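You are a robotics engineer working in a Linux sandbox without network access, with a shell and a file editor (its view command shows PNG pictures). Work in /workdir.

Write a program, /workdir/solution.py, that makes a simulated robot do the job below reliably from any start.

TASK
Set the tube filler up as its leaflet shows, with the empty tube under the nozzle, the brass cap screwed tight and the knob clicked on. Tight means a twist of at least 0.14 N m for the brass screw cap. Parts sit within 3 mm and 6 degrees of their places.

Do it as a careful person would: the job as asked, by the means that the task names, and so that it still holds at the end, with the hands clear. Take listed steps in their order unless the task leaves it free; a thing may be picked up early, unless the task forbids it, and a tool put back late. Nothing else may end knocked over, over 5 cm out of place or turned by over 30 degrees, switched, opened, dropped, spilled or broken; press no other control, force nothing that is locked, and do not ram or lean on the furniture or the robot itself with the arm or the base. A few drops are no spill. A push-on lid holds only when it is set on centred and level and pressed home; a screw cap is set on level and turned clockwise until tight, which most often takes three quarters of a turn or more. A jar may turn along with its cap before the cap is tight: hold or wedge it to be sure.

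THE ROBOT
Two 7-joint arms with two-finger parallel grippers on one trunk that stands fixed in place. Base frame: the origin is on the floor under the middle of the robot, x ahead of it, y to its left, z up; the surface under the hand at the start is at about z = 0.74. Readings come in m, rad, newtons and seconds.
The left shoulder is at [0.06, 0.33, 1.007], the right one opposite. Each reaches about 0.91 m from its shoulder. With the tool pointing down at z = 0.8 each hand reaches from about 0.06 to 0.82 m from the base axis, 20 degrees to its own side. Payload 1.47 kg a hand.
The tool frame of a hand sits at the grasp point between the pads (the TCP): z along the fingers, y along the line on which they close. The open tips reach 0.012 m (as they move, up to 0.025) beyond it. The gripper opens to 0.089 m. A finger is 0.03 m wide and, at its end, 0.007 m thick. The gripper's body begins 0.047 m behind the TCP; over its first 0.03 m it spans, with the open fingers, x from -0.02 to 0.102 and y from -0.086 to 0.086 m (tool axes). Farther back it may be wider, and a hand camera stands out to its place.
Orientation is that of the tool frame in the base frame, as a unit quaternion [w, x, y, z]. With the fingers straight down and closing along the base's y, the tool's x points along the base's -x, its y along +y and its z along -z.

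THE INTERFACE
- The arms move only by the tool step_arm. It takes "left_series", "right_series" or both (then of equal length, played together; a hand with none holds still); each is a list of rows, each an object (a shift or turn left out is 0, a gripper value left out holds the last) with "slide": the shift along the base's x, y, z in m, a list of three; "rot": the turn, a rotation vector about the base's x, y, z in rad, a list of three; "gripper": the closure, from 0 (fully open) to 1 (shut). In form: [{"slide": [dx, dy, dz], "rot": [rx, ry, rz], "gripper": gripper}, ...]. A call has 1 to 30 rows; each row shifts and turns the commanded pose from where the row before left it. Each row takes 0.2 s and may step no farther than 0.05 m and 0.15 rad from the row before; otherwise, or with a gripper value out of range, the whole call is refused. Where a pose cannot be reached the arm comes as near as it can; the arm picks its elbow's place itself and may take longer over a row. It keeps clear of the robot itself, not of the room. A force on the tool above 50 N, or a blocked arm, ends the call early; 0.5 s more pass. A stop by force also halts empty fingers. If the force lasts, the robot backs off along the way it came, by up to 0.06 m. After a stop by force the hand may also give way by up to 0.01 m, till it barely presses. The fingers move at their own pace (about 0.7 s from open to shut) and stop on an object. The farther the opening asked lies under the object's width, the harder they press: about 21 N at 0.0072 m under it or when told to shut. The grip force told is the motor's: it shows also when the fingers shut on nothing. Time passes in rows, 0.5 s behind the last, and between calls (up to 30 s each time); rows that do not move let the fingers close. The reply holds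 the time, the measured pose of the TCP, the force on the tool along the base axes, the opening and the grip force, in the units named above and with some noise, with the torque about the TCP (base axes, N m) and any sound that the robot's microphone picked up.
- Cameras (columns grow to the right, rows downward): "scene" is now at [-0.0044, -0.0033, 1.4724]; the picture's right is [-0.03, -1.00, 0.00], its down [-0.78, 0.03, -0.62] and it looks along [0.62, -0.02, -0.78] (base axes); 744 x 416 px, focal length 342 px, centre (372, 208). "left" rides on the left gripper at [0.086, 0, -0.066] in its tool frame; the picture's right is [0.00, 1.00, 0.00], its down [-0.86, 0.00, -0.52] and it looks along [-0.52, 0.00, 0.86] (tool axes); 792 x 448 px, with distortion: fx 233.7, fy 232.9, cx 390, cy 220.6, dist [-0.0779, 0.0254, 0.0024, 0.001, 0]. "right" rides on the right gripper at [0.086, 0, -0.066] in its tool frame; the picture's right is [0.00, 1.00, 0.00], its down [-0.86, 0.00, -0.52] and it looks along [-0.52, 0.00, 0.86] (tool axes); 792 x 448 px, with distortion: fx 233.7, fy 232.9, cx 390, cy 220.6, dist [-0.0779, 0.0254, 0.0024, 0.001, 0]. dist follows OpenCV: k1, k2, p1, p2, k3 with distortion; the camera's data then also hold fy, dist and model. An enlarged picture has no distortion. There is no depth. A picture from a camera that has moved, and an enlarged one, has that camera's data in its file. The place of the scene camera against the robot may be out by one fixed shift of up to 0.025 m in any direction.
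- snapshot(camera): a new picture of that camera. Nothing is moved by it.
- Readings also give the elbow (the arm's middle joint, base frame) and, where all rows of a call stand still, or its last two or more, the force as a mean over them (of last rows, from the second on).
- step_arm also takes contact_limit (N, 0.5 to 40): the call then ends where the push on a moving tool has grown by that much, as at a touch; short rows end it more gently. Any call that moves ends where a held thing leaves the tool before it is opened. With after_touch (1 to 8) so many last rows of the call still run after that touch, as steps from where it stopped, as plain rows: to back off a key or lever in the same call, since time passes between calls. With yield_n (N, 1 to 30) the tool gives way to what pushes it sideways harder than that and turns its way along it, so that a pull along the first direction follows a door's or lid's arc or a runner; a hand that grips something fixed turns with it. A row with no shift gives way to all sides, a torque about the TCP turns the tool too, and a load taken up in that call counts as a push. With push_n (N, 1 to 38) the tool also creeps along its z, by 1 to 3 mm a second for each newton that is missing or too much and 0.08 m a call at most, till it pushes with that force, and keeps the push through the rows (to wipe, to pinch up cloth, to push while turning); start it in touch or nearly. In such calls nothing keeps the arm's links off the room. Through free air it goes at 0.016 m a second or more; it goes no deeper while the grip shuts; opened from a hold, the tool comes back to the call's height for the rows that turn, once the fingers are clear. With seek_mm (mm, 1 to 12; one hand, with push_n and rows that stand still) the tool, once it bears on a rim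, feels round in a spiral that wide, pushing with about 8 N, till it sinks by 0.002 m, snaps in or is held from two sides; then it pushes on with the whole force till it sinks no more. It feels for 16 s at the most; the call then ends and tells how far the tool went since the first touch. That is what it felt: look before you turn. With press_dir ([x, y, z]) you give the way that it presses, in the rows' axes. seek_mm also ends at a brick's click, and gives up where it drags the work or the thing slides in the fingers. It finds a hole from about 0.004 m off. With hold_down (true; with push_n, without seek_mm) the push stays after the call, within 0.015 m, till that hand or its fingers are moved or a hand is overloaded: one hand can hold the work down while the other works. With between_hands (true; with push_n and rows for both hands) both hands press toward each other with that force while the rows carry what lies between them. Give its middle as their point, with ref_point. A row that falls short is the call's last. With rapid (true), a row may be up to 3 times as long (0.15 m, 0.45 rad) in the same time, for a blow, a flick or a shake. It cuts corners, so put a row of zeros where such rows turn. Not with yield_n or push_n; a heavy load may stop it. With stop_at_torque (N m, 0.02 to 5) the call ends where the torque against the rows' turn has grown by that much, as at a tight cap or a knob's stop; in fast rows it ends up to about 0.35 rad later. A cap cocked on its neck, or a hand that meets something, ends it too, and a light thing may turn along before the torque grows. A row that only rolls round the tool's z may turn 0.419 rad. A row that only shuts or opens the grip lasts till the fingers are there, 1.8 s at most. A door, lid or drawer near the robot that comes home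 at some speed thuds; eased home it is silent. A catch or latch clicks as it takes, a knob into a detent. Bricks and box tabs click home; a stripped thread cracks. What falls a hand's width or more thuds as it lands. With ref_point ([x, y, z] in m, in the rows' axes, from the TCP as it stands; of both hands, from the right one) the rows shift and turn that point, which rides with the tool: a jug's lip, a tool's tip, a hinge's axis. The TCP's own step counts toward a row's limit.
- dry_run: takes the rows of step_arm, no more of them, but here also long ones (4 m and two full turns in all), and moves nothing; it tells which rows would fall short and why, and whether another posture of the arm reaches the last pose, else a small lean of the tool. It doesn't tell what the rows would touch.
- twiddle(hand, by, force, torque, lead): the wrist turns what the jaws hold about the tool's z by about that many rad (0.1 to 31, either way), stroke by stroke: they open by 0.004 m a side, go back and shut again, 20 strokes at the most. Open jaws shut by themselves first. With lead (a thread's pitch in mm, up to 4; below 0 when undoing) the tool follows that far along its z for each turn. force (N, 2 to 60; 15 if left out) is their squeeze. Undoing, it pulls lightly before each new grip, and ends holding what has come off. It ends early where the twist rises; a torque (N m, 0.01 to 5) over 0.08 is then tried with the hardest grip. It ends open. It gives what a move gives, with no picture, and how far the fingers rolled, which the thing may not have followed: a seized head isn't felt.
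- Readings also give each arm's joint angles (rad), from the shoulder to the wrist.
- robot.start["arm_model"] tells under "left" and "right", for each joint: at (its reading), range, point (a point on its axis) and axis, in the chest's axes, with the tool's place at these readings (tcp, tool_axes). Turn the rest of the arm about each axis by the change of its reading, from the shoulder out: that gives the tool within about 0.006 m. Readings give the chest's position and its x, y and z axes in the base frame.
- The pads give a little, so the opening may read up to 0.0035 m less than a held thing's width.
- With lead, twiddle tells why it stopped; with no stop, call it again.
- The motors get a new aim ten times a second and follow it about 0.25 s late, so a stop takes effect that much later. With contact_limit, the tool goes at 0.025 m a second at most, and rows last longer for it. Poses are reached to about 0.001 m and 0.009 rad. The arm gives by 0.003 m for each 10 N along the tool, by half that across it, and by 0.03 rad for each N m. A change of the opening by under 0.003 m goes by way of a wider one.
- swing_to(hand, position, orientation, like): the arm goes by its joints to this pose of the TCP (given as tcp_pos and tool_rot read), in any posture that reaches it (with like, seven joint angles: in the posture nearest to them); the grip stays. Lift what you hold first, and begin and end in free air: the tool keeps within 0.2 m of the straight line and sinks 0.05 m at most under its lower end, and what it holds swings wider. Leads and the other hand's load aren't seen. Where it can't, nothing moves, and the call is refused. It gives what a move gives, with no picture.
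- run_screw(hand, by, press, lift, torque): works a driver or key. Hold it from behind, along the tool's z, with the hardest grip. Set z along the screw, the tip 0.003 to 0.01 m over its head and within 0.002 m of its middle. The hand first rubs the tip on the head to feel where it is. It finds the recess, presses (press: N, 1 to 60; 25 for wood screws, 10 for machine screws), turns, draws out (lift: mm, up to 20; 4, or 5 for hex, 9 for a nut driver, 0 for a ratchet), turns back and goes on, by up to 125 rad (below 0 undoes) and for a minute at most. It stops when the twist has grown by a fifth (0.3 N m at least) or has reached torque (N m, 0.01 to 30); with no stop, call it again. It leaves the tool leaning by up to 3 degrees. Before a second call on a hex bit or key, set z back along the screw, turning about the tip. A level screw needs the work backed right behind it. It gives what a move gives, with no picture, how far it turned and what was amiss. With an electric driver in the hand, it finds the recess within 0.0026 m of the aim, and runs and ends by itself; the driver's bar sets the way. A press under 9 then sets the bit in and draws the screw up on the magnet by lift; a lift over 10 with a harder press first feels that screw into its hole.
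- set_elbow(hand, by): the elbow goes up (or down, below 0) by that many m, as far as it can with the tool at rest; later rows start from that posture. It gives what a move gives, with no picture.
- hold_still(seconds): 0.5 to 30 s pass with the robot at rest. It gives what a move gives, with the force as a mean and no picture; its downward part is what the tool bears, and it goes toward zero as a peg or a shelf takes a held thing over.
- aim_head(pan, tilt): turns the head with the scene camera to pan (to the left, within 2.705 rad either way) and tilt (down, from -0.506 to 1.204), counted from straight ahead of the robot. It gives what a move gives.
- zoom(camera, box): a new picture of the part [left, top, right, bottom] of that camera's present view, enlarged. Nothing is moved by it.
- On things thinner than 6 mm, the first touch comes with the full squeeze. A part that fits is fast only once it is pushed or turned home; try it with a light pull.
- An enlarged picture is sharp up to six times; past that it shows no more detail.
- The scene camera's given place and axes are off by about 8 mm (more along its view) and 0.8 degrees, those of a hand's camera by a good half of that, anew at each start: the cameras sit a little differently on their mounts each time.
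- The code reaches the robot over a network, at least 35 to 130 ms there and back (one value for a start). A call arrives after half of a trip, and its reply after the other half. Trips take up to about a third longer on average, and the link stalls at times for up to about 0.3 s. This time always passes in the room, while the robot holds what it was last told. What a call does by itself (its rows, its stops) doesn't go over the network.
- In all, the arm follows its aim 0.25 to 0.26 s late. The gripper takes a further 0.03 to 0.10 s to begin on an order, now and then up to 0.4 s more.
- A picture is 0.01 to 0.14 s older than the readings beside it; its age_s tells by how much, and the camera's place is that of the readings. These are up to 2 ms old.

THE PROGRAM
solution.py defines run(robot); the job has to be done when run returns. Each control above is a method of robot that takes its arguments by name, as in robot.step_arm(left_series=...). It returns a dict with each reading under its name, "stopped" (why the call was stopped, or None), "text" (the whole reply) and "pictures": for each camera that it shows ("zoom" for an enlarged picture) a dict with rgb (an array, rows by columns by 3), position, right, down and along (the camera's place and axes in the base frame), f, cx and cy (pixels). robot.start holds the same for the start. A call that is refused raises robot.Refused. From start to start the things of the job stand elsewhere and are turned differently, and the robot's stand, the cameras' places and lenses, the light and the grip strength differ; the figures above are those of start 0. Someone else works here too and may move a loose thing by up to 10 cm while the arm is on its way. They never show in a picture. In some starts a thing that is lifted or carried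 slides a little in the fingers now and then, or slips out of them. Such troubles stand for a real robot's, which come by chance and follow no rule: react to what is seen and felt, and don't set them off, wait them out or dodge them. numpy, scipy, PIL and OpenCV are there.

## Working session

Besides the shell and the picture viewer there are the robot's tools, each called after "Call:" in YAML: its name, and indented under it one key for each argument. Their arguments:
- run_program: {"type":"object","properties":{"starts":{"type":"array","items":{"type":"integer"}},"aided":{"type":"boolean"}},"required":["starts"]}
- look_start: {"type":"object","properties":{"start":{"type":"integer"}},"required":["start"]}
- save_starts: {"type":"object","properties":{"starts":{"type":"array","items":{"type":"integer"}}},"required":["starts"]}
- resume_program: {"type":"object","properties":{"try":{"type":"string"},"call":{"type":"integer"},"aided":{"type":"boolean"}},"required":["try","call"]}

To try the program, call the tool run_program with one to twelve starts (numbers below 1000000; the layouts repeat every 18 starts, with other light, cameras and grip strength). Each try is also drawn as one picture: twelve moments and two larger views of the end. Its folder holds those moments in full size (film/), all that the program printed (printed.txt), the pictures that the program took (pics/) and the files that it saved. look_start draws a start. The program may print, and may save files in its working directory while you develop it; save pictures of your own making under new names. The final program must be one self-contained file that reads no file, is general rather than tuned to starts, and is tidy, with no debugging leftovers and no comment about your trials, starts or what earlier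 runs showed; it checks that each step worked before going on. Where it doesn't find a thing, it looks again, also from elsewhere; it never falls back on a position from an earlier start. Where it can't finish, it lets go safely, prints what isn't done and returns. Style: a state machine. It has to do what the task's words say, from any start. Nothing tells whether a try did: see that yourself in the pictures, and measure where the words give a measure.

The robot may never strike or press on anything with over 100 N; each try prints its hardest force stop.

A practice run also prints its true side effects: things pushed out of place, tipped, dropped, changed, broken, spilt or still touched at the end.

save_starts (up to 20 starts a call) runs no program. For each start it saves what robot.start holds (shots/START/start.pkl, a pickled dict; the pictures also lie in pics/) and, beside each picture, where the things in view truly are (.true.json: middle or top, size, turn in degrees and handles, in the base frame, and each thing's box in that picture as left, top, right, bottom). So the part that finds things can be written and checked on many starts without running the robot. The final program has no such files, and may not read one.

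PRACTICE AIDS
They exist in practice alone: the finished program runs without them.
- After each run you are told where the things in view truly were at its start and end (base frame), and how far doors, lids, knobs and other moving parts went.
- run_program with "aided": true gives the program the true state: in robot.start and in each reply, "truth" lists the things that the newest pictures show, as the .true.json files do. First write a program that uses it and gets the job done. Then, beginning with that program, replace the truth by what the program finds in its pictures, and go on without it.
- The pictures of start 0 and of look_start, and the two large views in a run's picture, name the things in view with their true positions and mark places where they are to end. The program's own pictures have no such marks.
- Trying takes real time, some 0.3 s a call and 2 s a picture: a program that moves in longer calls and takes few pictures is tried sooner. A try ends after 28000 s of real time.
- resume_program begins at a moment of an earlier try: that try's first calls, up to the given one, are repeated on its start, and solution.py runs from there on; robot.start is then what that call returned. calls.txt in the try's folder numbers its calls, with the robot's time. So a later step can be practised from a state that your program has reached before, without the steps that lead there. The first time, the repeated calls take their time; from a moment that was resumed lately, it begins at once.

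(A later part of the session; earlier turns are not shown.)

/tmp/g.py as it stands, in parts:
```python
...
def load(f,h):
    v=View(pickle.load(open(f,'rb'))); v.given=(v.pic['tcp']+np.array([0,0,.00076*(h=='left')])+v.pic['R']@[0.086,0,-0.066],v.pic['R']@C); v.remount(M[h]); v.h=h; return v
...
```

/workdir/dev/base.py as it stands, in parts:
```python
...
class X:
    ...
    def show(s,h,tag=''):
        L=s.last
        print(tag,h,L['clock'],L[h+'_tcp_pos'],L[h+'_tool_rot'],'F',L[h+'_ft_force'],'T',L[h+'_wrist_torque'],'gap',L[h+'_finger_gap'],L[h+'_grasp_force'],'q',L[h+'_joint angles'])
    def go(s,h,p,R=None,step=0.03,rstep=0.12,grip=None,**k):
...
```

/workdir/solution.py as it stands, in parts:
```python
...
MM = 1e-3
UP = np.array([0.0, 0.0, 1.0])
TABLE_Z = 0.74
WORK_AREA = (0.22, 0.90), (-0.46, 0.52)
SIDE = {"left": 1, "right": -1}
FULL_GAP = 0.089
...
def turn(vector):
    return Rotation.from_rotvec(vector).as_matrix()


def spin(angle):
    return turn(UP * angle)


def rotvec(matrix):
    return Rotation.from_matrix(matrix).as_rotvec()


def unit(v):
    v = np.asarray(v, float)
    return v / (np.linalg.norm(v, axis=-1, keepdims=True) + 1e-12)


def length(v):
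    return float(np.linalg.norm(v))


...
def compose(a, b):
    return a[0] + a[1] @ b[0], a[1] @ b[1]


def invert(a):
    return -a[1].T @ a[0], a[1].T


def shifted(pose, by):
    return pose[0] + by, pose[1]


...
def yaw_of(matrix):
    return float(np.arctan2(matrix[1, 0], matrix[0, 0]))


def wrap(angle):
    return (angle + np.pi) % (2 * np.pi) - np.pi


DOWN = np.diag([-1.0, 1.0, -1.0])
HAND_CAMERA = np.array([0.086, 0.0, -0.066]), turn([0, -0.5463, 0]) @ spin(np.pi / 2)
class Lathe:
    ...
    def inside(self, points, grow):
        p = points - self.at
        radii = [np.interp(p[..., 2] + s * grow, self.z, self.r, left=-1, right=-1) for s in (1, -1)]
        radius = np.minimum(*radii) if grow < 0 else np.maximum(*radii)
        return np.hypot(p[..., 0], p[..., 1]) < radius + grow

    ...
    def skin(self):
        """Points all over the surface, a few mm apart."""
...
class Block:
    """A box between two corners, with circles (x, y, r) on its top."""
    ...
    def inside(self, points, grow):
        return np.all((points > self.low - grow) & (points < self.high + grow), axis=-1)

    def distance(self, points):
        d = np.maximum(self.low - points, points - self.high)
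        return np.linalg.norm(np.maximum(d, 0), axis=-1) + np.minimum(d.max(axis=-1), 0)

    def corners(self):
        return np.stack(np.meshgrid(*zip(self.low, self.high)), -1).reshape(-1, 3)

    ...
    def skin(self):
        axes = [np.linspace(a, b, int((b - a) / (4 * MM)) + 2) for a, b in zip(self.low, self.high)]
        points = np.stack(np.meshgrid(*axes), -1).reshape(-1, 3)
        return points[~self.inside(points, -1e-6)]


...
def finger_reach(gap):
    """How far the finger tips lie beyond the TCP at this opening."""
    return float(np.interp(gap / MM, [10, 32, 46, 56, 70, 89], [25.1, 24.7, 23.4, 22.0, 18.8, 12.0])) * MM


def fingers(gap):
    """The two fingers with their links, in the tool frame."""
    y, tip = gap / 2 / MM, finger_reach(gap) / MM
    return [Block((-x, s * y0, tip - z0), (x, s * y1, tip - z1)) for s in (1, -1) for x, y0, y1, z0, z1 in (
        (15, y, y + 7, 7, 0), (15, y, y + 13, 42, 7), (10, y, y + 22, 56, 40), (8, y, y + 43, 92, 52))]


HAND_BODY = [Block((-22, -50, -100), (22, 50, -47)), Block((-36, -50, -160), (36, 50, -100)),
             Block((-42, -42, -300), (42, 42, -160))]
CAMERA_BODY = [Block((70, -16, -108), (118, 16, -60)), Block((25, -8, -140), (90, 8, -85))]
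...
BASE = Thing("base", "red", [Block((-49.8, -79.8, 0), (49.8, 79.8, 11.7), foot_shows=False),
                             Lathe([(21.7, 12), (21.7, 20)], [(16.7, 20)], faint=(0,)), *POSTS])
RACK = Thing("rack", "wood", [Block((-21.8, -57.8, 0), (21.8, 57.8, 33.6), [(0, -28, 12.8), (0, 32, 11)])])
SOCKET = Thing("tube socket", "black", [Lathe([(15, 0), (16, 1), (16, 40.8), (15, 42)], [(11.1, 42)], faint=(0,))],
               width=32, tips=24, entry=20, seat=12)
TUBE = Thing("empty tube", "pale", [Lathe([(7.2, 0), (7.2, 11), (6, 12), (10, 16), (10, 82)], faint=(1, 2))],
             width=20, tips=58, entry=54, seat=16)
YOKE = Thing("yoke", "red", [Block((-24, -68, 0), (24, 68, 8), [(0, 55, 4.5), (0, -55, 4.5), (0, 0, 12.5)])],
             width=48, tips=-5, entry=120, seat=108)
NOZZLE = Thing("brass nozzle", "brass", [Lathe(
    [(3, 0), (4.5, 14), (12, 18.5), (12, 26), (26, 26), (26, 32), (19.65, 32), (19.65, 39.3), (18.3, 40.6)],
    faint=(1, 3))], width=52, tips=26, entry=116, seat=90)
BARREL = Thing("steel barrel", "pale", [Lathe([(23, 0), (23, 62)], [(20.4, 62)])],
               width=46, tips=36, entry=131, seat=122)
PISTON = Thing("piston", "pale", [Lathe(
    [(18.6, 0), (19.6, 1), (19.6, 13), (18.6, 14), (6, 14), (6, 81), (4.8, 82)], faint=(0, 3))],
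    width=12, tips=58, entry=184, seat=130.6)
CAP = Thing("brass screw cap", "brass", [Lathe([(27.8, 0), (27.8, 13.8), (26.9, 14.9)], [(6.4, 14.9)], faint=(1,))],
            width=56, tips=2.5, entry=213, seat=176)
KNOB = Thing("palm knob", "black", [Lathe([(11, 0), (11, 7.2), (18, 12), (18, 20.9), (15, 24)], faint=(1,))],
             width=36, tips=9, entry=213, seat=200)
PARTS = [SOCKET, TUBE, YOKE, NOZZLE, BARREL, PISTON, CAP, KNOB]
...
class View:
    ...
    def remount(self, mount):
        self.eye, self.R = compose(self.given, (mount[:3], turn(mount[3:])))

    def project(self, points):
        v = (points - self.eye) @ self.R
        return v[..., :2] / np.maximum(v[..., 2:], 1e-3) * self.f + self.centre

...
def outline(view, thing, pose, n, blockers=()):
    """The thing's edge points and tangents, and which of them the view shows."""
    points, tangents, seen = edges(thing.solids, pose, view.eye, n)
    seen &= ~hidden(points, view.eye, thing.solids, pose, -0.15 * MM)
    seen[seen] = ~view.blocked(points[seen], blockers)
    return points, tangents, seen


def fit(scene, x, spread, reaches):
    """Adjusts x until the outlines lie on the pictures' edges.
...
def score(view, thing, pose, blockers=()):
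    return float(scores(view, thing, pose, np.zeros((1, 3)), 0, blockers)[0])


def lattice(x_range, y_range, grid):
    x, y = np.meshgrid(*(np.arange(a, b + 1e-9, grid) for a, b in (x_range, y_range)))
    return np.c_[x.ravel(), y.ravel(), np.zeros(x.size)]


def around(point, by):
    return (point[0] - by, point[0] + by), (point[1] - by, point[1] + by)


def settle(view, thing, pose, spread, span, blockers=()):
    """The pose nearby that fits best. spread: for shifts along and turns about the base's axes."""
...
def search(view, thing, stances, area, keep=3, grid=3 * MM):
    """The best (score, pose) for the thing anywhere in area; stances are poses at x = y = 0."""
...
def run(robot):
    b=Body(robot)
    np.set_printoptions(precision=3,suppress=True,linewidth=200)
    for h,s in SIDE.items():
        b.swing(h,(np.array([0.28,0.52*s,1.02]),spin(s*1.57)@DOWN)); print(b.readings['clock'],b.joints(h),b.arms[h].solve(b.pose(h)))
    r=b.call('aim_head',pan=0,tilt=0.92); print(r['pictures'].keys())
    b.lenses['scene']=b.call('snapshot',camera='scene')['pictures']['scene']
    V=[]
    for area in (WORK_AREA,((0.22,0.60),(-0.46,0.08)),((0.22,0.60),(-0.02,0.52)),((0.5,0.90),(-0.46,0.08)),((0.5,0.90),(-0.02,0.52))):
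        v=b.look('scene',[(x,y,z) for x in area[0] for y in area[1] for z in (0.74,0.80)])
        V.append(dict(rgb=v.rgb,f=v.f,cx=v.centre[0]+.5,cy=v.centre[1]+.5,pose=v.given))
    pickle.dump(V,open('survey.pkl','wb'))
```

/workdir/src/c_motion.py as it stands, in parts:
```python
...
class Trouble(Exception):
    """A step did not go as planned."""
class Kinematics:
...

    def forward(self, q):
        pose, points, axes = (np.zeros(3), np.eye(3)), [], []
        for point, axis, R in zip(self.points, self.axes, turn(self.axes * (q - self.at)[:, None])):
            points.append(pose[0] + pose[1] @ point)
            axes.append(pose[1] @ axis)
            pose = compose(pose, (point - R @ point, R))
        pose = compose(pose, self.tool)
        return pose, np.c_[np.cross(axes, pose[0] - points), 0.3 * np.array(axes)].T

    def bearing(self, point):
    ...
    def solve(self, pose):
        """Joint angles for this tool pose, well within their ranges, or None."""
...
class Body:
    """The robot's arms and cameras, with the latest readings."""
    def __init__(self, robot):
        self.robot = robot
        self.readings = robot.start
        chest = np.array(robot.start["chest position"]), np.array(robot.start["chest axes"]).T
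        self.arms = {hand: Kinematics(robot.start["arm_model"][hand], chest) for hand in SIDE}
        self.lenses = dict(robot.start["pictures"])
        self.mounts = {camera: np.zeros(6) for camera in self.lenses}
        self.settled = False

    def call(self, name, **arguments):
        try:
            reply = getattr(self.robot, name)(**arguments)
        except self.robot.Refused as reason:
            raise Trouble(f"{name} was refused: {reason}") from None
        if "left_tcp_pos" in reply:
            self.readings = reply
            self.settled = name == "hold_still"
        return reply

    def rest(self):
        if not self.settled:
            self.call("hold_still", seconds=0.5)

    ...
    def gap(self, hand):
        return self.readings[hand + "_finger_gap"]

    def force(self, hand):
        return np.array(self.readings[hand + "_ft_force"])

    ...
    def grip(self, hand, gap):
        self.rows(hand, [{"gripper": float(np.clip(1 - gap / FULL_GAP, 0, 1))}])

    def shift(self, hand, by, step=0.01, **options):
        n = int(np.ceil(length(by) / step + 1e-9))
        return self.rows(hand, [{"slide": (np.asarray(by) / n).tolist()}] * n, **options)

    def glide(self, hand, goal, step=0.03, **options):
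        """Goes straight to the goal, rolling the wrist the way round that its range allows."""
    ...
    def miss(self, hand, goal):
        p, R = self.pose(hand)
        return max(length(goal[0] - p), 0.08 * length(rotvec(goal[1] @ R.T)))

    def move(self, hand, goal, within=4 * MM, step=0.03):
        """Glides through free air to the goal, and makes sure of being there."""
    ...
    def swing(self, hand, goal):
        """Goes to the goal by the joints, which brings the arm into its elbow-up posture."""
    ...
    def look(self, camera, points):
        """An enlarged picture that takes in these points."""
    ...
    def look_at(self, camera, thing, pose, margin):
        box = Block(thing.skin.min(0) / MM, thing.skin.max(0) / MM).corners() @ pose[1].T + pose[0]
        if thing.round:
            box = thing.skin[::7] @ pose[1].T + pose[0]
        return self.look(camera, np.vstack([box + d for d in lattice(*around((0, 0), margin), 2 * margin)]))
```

View /tmp/a.png

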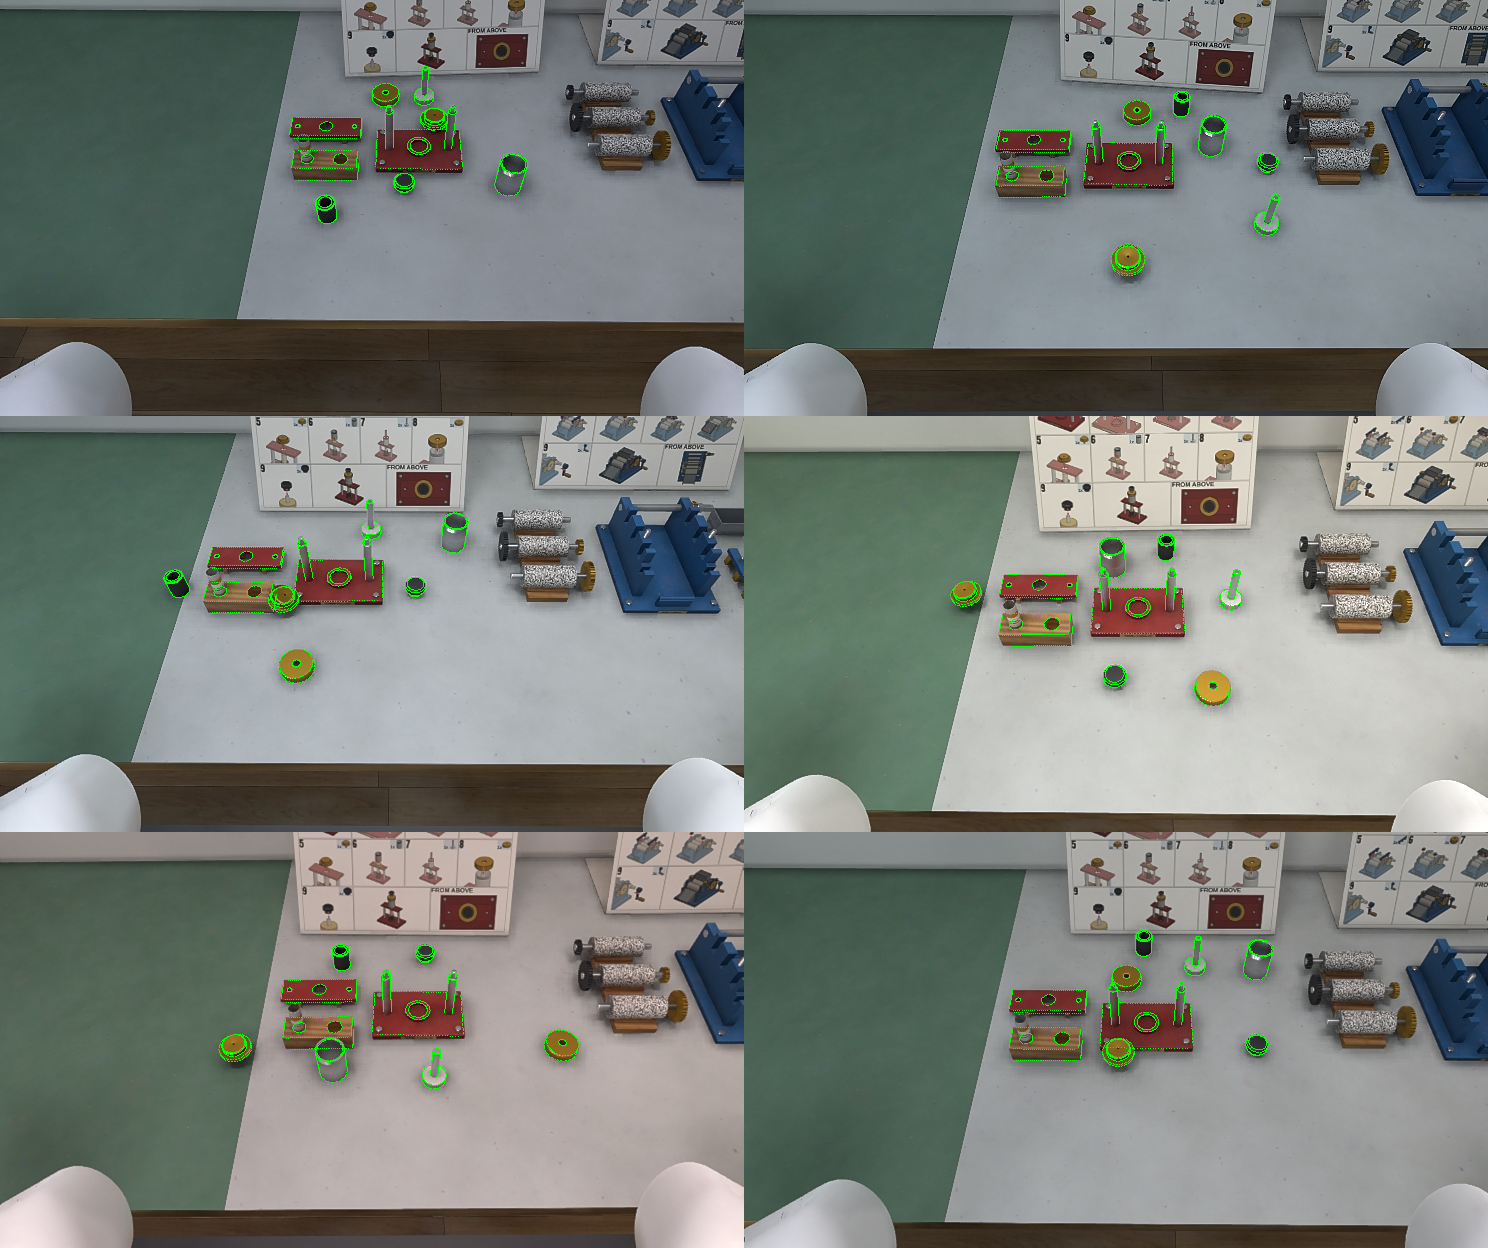

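```bash
cd /workdir; cat > src/d_plan.py <<'E'

# ---------------------------------------------------------------- planning

@dataclass
class Grasp:
    hand: str
    tool: tuple
    held: tuple
    opening: float


def holding(part, yaw, pitch):
    """The tool's pose in the part's frame, gripping it from above with this yaw and pitch."""
    R = spin(yaw) @ turn([0, pitch, 0]) @ DOWN
    aside = -np.clip(pitch * 30, -7, 7) * MM
    level = part.tips + (15 * MM - abs(aside)) * abs(np.sin(pitch))
    return UP * level - R @ [aside, 0, finger_reach(part.width)], R


def between(a, b, t):
    return a[0] + (b[0] - a[0]) * t, a[1] @ turn(rotvec(a[1].T @ b[1]) * t)


class Room:
    """Where the things stand, and how much room that leaves for a hand."""

    def __init__(self, body):
        self.body = body
        self.where = {}
        self.table = TABLE_Z
        self.clutter = np.zeros((0, 3))

    def cloud(self, without=()):
        return np.vstack([self.clutter] + [thing.skin @ R.T + p for thing, (p, R) in self.where.items()
                                           if thing not in without])

    def clearance(self, cloud, tool, gap, joints=None, hand=None):
        """The least distance of the hand from the table and the cloud, up to 3 cm."""
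        p, R = tool
        local = (cloud - p) @ R
        least = 0.03
        for block in fingers(gap) + HAND_BODY + CAMERA_BODY:
            near = local[block.inside(local, least)]
            least = min(least, (block.corners() @ R[2]).min() + p[2] - self.table + 2 * MM,
                        block.distance(near).min(initial=1))
        if joints is not None:
            for centre in self.body.arms[hand].forearm(joints):
                least = min(least, np.linalg.norm(cloud - centre, axis=1).min(initial=1) - 0.06)
        return least

    def passage(self, hand, way, gap, cloud, load=None):
        """The least clearance along a way of tool poses; -1 if the arm does not reach all of it."""
        least = 0.03
        for a, b in zip(way, way[1:]):
            q = self.body.arms[hand].solve(b)
            if q is None:
                return -1
            least = min(least, self.clearance(cloud, b, gap, q, hand))
            n = int(max(length(b[0] - a[0]) / 0.02, length(rotvec(a[1].T @ b[1])) / 0.2)) + 1
            for t in np.arange(1, n) / n:
                tool = between(a, b, t)
                least = min(least, self.clearance(cloud, tool, gap))
                if load:
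                    p, R = compose(tool, load[1])
                    box = Block(load[0].skin.min(0) / MM, load[0].skin.max(0) / MM)
                    least = min(least, box.distance((cloud - p) @ R).min(initial=1))
        return least

    def raised(self, hand, pose, level):
        """The pose lifted to a level, and drawn back toward the shoulder as far as the reach asks."""
        arm = self.body.arms[hand]
        back = unit((arm.shoulder - pose[0]) * (1, 1, 0))
        for by in np.arange(0, 0.2, 0.02):
            high = shifted(pose, UP * max(level - pose[0][2], 0) + back * by)
            if arm.solve(high) is not None:
                break
        return high

    def way(self, hand, goal, load=None):
        """Tool poses that lead up, across and down to the goal."""
        start, gap = self.body.pose(hand), self.body.gap(hand)
        cloud = self.cloud([load[0]] if load else [])
        best = None
        for level in np.arange(max(start[0][2], goal[0][2]), 1.16, 0.03):
            way = [start, self.raised(hand, start, level), self.raised(hand, goal, level), goal]
            across = [way[1], way[2]]
            if length(rotvec(start[1].T @ goal[1])) > 1.5:
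                across = [(between(*across, t)[0], R) for R in (start[1], goal[1]) for t in (0, 1)]
            room = min(self.passage(hand, way, gap, cloud, load) + 0.015, self.passage(hand, way[1:3], gap, cloud, load))
            if best is None or room > best[0] + 2 * MM:
                best = room, way
            if room > 0.022:
                break
        if best is None or best[0] < 0.012:
            raise Trouble(f"there is no clear way for the {hand} hand")
        return [b for a, b in zip(best[1], best[1][1:]) if length(a[0] - b[0]) + length(a[1] - b[1]) > 1e-4]

    def vantage(self, hand, target, distance, yaw, lean=0.0):
        """A tool pose whose camera faces the target, leaning outward as far as the reach asks."""
        arm, cloud = self.body.arms[hand], self.cloud()
        outward = np.cross(unit((target - arm.shoulder) * (1, 1, 0)), UP)
        for farther in (0, 0.03, 0.06, 0.1):
            for more in (0, 0.15, 0.3, 0.45, 0.6):
                R = turn(outward * (lean + more)) @ spin(yaw) @ DOWN
                tool = target - R @ (HAND_CAMERA[1][:, 2] * (distance + farther) + HAND_CAMERA[0]), R
                q = arm.solve(tool)
                if q is not None and self.clearance(cloud, tool, FULL_GAP, q, hand) > 0.015:
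                    return tool
        return None

    def placing(self, hand, part, held, goal, drop, yaw_near):
        """The best (merit, pose of the part) for lowering it by drop onto goal, over all its turns."""
        arm, cloud = self.body.arms[hand], self.cloud([part])
        cloud = cloud[np.linalg.norm(cloud - goal[0], axis=1) < 0.3]
        best = None
        for angle in np.arange(0, 2 * np.pi, np.pi / 12 if part.round else np.pi):
            pose = goal[0], goal[1] @ spin(angle)
            tool = compose(pose, invert(held))
            q, high = arm.solve(tool), arm.solve(shifted(tool, UP * drop))
            if q is None or high is None:
                continue
            room = min(self.clearance(cloud, tool, part.width + 0.012, q, hand),
                       self.clearance(cloud, shifted(tool, UP * drop / 2), part.width + 0.012))
            merit = (min(room, 0.012) / MM - 0.7 * abs(wrap(yaw_of(tool[1] @ DOWN) - yaw_near))
                     - 4 * max(abs(q[6]) - 2.2, 0) - 5 * max(1.0 - high[3], 0))
            if room > -1.0 * MM and (best is None or merit > best[0]):
                best = merit, pose
        return best

    def grasps(self, part, hands=tuple(SIDE)):
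        """The possible grasps of the part where it stands, the best first."""
        pose, cloud = self.where[part], self.cloud([part])
        cloud = cloud[np.linalg.norm(cloud - pose[0], axis=1) < 0.3]
        found = []
        for pitch in (0, 0.15, -0.15, 0.3, -0.3, 0.45, -0.45, 0.6, -0.6):
            if found and max(f[0] for f in found) > 12 - 22 * abs(pitch):
                break
            for hand in hands:
                arm = self.body.arms[hand]
                for yaw in np.arange(0, 2 * np.pi, np.pi / 12) if part.round else (np.pi / 2, -np.pi / 2):
                    relative = holding(part, yaw, pitch)
                    tool = compose(pose, relative)
                    over = shifted(tool, -tool[1][:, 2] * 0.05 + UP * 0.02)
                    q, high = arm.solve(tool), arm.solve(over)
                    if q is None or high is None:
                        continue
                    options = []
                    for spare in (0.018, 0.010):
                        opening = part.width + spare
                        room = min(self.clearance(cloud, tool, opening, q, hand),
                                   self.clearance(cloud, between(tool, over, 0.4), opening),
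                                   self.clearance(cloud, over, opening))
                        options.append((min(room, 0.012) / MM + 200 * (spare - 0.018), room, opening))
                    merit, room, opening = max(options)
                    merit -= (22 * abs(pitch) + 4 * max(abs(q[6]) - 2.2, 0) + 5 * max(1.0 - high[3], 0)
                              + 0.5 * abs(abs(q[6]) - 1.4) + 3 * length(tool[0] - arm.shoulder) - 1.5)
                    if room > 1.5 * MM:
                        found.append((merit, Grasp(hand, tool, invert(relative), opening)))
        return [g for _, g in sorted(found, key=lambda f: -f[0])]

E
python3 - <<'E'
s=open('/workdir/src/c_motion.py').read()
s=s.replace('''    def forward(self, q):
        pose, points, axes = (np.zeros(3), np.eye(3)), [], []
        for point, axis, R in zip(self.points, self.axes, turn(self.axes * (q - self.at)[:, None])):
            points.append(pose[0] + pose[1] @ point)
            axes.append(pose[1] @ axis)
            pose = compose(pose, (point - R @ point, R))
        pose = compose(pose, self.tool)
        return pose, np.c_[np.cross(axes, pose[0] - points), 0.3 * np.array(axes)].T
''','''    def chain(self, q):
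        """The tool's pose, and each joint's place and axis."""
        pose, points, axes = (np.zeros(3), np.eye(3)), [], []
        for point, axis, R in zip(self.points, self.axes, turn(self.axes * (q - self.at)[:, None])):
            points.append(pose[0] + pose[1] @ point)
            axes.append(pose[1] @ axis)
            pose = compose(pose, (point - R @ point, R))
        return compose(pose, self.tool), np.array(points), np.array(axes)

    def forward(self, q):
        pose, points, axes = self.chain(q)
        return pose, np.c_[np.cross(axes, pose[0] - points), 0.3 * axes].T

    def forearm(self, q):
        points = self.chain(q)[1]
        return np.linspace(points[5], points[3], 5)[:4]
''')
open('/workdir/src/c_motion.py','w').write(s)
E
cat > dev/e5.py <<'E'
import pickle, time
LOG=open('log.txt','w')
np.set_printoptions(precision=2,suppress=True,linewidth=200)
def log(*a): print(*a,file=LOG,flush=True)
def stances(th,z):
    z+=0.012*(th is YOKE)+0.004*(th is TUBE)
    return [(UP*z,spin(a)) for a in (np.arange(0,np.pi*(2 if th is RACK else 1),0.1) if not th.round else [0])]
def run(robot):
    b=Body(robot); room=Room(b); N=[0]
    def keep(tag,v,items):
        img=v.rgb.copy()
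        for th,pose,bl in items:
            p,t,seen=outline(v,th,pose,64,bl)
            for u in np.round(v.project(p[seen])).astype(int): img[u[1],u[0]]=(0,255,0)
        N[0]+=1; cv2.imwrite(f'v{N[0]:03d}_{tag.replace(" ","_")}.png',img[...,::-1])
        pickle.dump(dict(rgb=v.rgb,f=v.f,cx=v.centre[0]+.5,cy=v.centre[1]+.5,pose=(v.eye,v.R),readings={k:x for k,x in b.readings.items() if k!='pictures'},items=[(t.name,p) for t,p,_ in items]),open(f'v{N[0]:03d}_{tag.replace(" ","_")}.pkl','wb'))
    def st(h,tag):
        r=b.readings; log('   ',tag,r['clock'],np.array(r[h+'_tcp_pos'])*1000,'F',r[h+'_ft_force'],'T',r[h+'_wrist_torque'],'gap',r[h+'_finger_gap'],r[h+'_grasp_force'],r['stopped'] and r['stopped'][:70],[l for l in r['text'].split('\n') if not l.startswith(('left','right','chest','head','clock'))])
    def parked(h): return np.array([0.28,0.52*SIDE[h],1.02]),spin(SIDE[h]*1.57)@DOWN
    def travel(h,goal,load=None):
        for w in room.way(h,goal,load): b.move(h,w)
    def park(h):
        travel(h,parked(h)); b.swing(h,parked(h))
    for h in SIDE: b.swing(h,parked(h))
    b.call('aim_head',pan=0,tilt=0.92)
    b.lenses['scene']=b.call('snapshot',camera='scene')['pictures']['scene']
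    def survey(things):
        v=b.look('scene',[(x,y,z) for x in (0.3,0.85) for y in (-0.35,0.42) for z in (0.74,0.80)])
        for th in things:
            room.where[th]=search(v,th,stances(th,room.table),WORK_AREA)[0][1]
        keep('survey',v,[(t,room.where[t],()) for t in things]); return v
    sv=survey([BASE,RACK,YOKE,SOCKET,NOZZLE,BARREL,PISTON,CAP,KNOB])
    room.where[TUBE]=compose(room.where[RACK],(np.array([0,.032,.004]),np.eye(3)))
    ests=[]
    for h in SIDE:
        views=[];poses=[]
        for yaw,lean in ((0.3,0),(1.9,0.3),(3.1,0)):
            base=room.where[BASE]
            travel(h,room.vantage(h,base[0]+UP*0.04,0.225,SIDE[h]*yaw,lean))
            v=b.look_at(h,BASE,base,0.04 if not views and not ests else 0.012)
            s,pose=search(v,BASE,[(UP*room.table,base[1]@spin(a)) for a in (-.06,0,.06)],around(base[0],0.05),keep=1)[0]
            pose=settle(v,BASE,pose,[3*MM]*3+[0.01]*3,3*MM)
            log(h,'cal',s,score(v,BASE,pose),pose[0]*1000); views.append(v); poses.append(pose); room.where[BASE]=(pose[0]*[1,1,0]+UP*room.table,spin(yaw_of(pose[1])))
        A=np.vstack([np.c_[-v.R,np.eye(3)] for v in views]+[np.diag([.2,.2,.2,0,0,.3])]); y=np.r_[np.concatenate([p[0] for p in poses]),0,0,0,0,0,.3*TABLE_Z]
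        z=np.linalg.lstsq(A,y,rcond=None)[0]
        def scene(x):
            for v in views: v.remount(x[:6])
            return [(v,BASE,(x[6:9],spin(x[9])),()) for v in views]
        x=fit(scene,np.r_[z[:3],0,0,0,z[3:],yaw_of(poses[-1][1])],[3*MM]*3+[.01]*3+[3*MM,3*MM,.3*MM,.02],[8,6,5,4,3,3,2,2,1.5,1.5])
        log(h,'mount',x*1000,[score(v,t,p) for v,t,p,_ in scene(x)]); b.mounts[h]=x[:6]; ests.append(x[6:]); room.where[BASE]=(x[6:9],spin(x[9]))
        for v in views: keep('cal',v,[(BASE,room.where[BASE],())])
        park(h)
    e=np.mean(ests,0); base=room.where[BASE]=(e[:3],spin(e[3])); room.table=e[2]
    pose=search(sv,BASE,[(UP*room.table,base[1])],around(base[0],0.06),keep=1)[0][1]
    b.mounts['scene'][:3]=(base[0]-pose[0])@sv.R; log('scene',b.mounts['scene']*1000)
    survey([RACK,YOKE,SOCKET,NOZZLE,BARREL,PISTON,CAP,KNOB])
    room.where[TUBE]=compose(room.where[RACK],(np.array([0,.032,.004]),np.eye(3)))
    done=[BASE]
    for part in PARTS:
        log('=====',part.name,b.readings['clock'],time.process_time())
        for attempt in range(3):
            seat=(base[0]+UP*part.seat,base[1])
            drop=part.entry-part.seat+0.02
            for g in room.grasps(part):
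                if room.placing(g.hand,part,g.held,seat,drop,0): break
            h=g.hand; log('grasp',h,g.tool[0],'yaw',yaw_of(g.tool[1]@DOWN),'lean',np.arccos(-g.tool[1][2,2]),g.opening)
            b.grip(h,g.opening)
            travel(h,shifted(g.tool,-g.tool[1][:,2]*0.05+UP*0.02))
            v=b.look_at(h,part,room.where[part],0.02)
            p0=room.where[part]
            bl=[(RACK.solids,room.where[RACK])] if part is TUBE else []
            v.blockers+=bl
            H=search(v,part,[(UP*p0[0][2],p0[1])],around(p0[0],0.02),keep=1,grid=2*MM)
            if H: keep('hover '+part.name,v,[(part,H[0][1],())])
            if H and H[0][0]>0.4: break
            log('not there',H); park(h); survey([part])
        s,pose=H[0]; log('hover',s,pose[0]*1000,(pose[0]-p0[0])*1000,'3dof',(settle(v,part,pose,[2*MM]*3+[0,0,0],MM)[0]-pose[0])*1000)
        if part.round: pose=(pose[0],p0[1])
        room.where[part]=pose; tool=compose(pose,invert(g.held))
        b.move(h,shifted(tool,-tool[1][:,2]*0.035),within=1*MM); st(h,'over')
        b.glide(h,tool,step=0.005,contact_limit=4); st(h,'down'); log('    miss',(b.pose(h)[0]-tool[0])*1000)
        v=b.look_at(h,part,pose,0.008); v.blockers+=bl
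        p2=settle(v,part,pose,[2*MM,2*MM,0,0,0,0.03*(not part.round)],1.5*MM); keep('down '+part.name,v,[(part,p2,())])
        log('at',score(v,part,p2),(p2[0]-pose[0])*1000,'3dof',(settle(v,part,p2,[2*MM]*3+[0,0,0],MM)[0]-p2[0])*1000)
        tool=compose(p2,invert(g.held))
        if b.miss(h,tool)>0.6*MM: b.glide(h,tool); log('    miss',(b.pose(h)[0]-tool[0])*1000)
        b.grip(h,part.width-0.009); b.rest(); st(h,'shut')
        v=b.look_at(h,part,pose,0.008); v.blockers+=bl
        p3=settle(v,part,p2,[2*MM,2*MM,0,0,0,0.03*(not part.round)],1.5*MM); keep('shut '+part.name,v,[(part,p3,())])
        held=compose(invert(b.pose(h)),p3); log('held',score(v,part,p3),held[0]*1000,'plan',g.held[0]*1000)
        b.shift(h,UP*(0.045 if part is TUBE else 0.02),step=0.008); b.move(h,shifted(b.pose(h),-tool[1][:,2]*0.03)); st(h,'lifted')
        del room.where[part]
        merit,seat=room.placing(h,part,held,seat,drop,yaw_of(b.pose(h)[1]@DOWN))
        tool=compose(seat,invert(held)); log('place yaw',yaw_of(tool[1]@DOWN),merit)
        travel(h,shifted(tool,UP*drop),(part,held))
        b.move(h,shifted(tool,UP*(drop-0.008)),within=1*MM); b.rest(); st(h,'above')
        now=compose(b.pose(h),held)
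        v=b.look(h,np.vstack([part.skin@now[1].T+now[0]+d for d in lattice(*around((0,0),.012),.024)]+[base[0]+UP*part.seat+lattice(*around((0,0),.035),.07)]))
        for sp in ([2*MM]*3+[0,0,0],[2*MM]*3+[.05,.05,0.03*(not part.round)]):
            p4=settle(v,part,now,sp,1.5*MM); log('inhand',score(v,part,p4),(p4[0]-now[0])@b.pose(h)[1]*1000,np.degrees(rotvec(p4[1]@now[1].T)@b.pose(h)[1]))
        def scene(x): return [(v,t,shifted(room.where[t],x),[(part.solids,now)]+[(u.solids,room.where[u]) for u in done if u is not t]) for t in done]
        x=fit(scene,np.zeros(3),[1*MM]*3,[6,4,3,2,1.5]); log('stack off',x*1000)
        keep('above '+part.name,v,[(part,now,())]+[i[1:] for i in scene(x)])
        aim=shifted(tool,(room.where[done[-1]][0]-base[0])*[1,1,0]*(part is not YOKE)*0)
        b.move(h,shifted(aim,UP*(part.entry-part.seat+0.003)),within=0.3*MM,step=0.004); log('    miss',(b.pose(h)[0]-aim[0])*1000)
        b.shift(h,-UP*(b.pose(h)[0][2]-aim[0][2]+0.008),step=0.003,contact_limit=5); st(h,'pushed')
        b.rest(); st(h,'rest')
        now=compose(b.pose(h),held); log('FOOT',(now[0]-base[0])*1000)
        if part is CAP: return
        b.grip(h,part.width+0.012); st(h,'open')
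        room.where[part]=(now[0],seat[1])
        b.shift(h,-b.pose(h)[1][:,2]*0.055,step=0.01)
        v=b.look_at(h,part,room.where[part],0.02)
        bl=[(u.solids,room.where[u]) for u in done]
        p5=settle(v,part,room.where[part],[2*MM]*3+[0,0,0.03*(not part.round)],2*MM,bl); keep('placed '+part.name,v,[(part,p5,bl)])
        log('placed',score(v,part,p5,bl),(p5[0]-base[0])*1000)
        room.where[part]=p5
        done.append(part); park(h)
E
cat > build.sh <<'E'
#!/bin/bash
cd /workdir; cat src/[a-z]_*.py "$@" > solution.py; python3 -c "import ast;ast.parse(open('solution.py').read())"
E
chmod +x build.sh; ./build.sh dev/e5.py
```

```text
(no output)
```

Call:
run_program:
  starts: [0]

```text
start 0: the program ran to its end; ended at 427 s after 272 calls; force stops 0; side effects: tf gland is still touched; picture: runs/008_start0/film.png
truly, at the start (base frame, m): tube socket middle [0.676, 0.144, 0.761], turned -179.0 degrees; empty paint tube middle [0.489, 0.252, 0.785], turned -90.0 degrees; yoke middle [0.584, 0.228, 0.756], turned -90.0 degrees; brass nozzle middle [0.636, 0.084, 0.76], turned 84.0 degrees; steel barrel middle [0.725, -0.079, 0.771], turned 121.0 degrees; piston middle [0.428, -0.157, 0.781], turned 27.0 degrees; brass screw cap middle [0.42, -0.032, 0.747], turned 75.0 degrees; palm knob middle [0.506, -0.084, 0.752], turned -19.0 degrees; brass-gear roll middle [0.527, -0.33, 0.774], turned -90.0 degrees; two-gear roll middle [0.599, -0.325, 0.774], turned -90.0 degrees
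truly, at the end (base frame, m): tube socket middle [0.534, 0.05, 0.775], turned 180.0 degrees; empty paint tube middle [0.534, 0.05, 0.8], turned -90.0 degrees; yoke middle [0.534, 0.05, 0.852], turned -90.0 degrees; brass nozzle middle [0.534, 0.05, 0.85], turned 130.0 degrees; steel barrel middle [0.533, 0.05, 0.893], turned 120.0 degrees; piston middle [0.533, 0.05, 0.912], turned 27.0 degrees; brass screw cap middle [0.533, 0.05, 0.926], turned 75.0 degrees; palm knob middle [0.506, -0.084, 0.752], turned -19.0 degrees; leaflet middle [0.88, 0.001, 0.873], turned -91.0 degrees; two-gear roll middle [0.599, -0.325, 0.774], turned -90.0 degrees; brass-gear roll middle [0.527, -0.33, 0.774], turned -90.0 degrees; black-gear roll middle [0.671, -0.322, 0.774], turned -90.0 degrees
solution.py:882: RuntimeWarning: invalid value encountered in arccos
  h=g.hand; log('grasp',h,g.tool[0],'yaw',yaw_of(g.tool[1]@DOWN),'lean',np.arccos(-g.tool[1][2,2]),g.opening)
```

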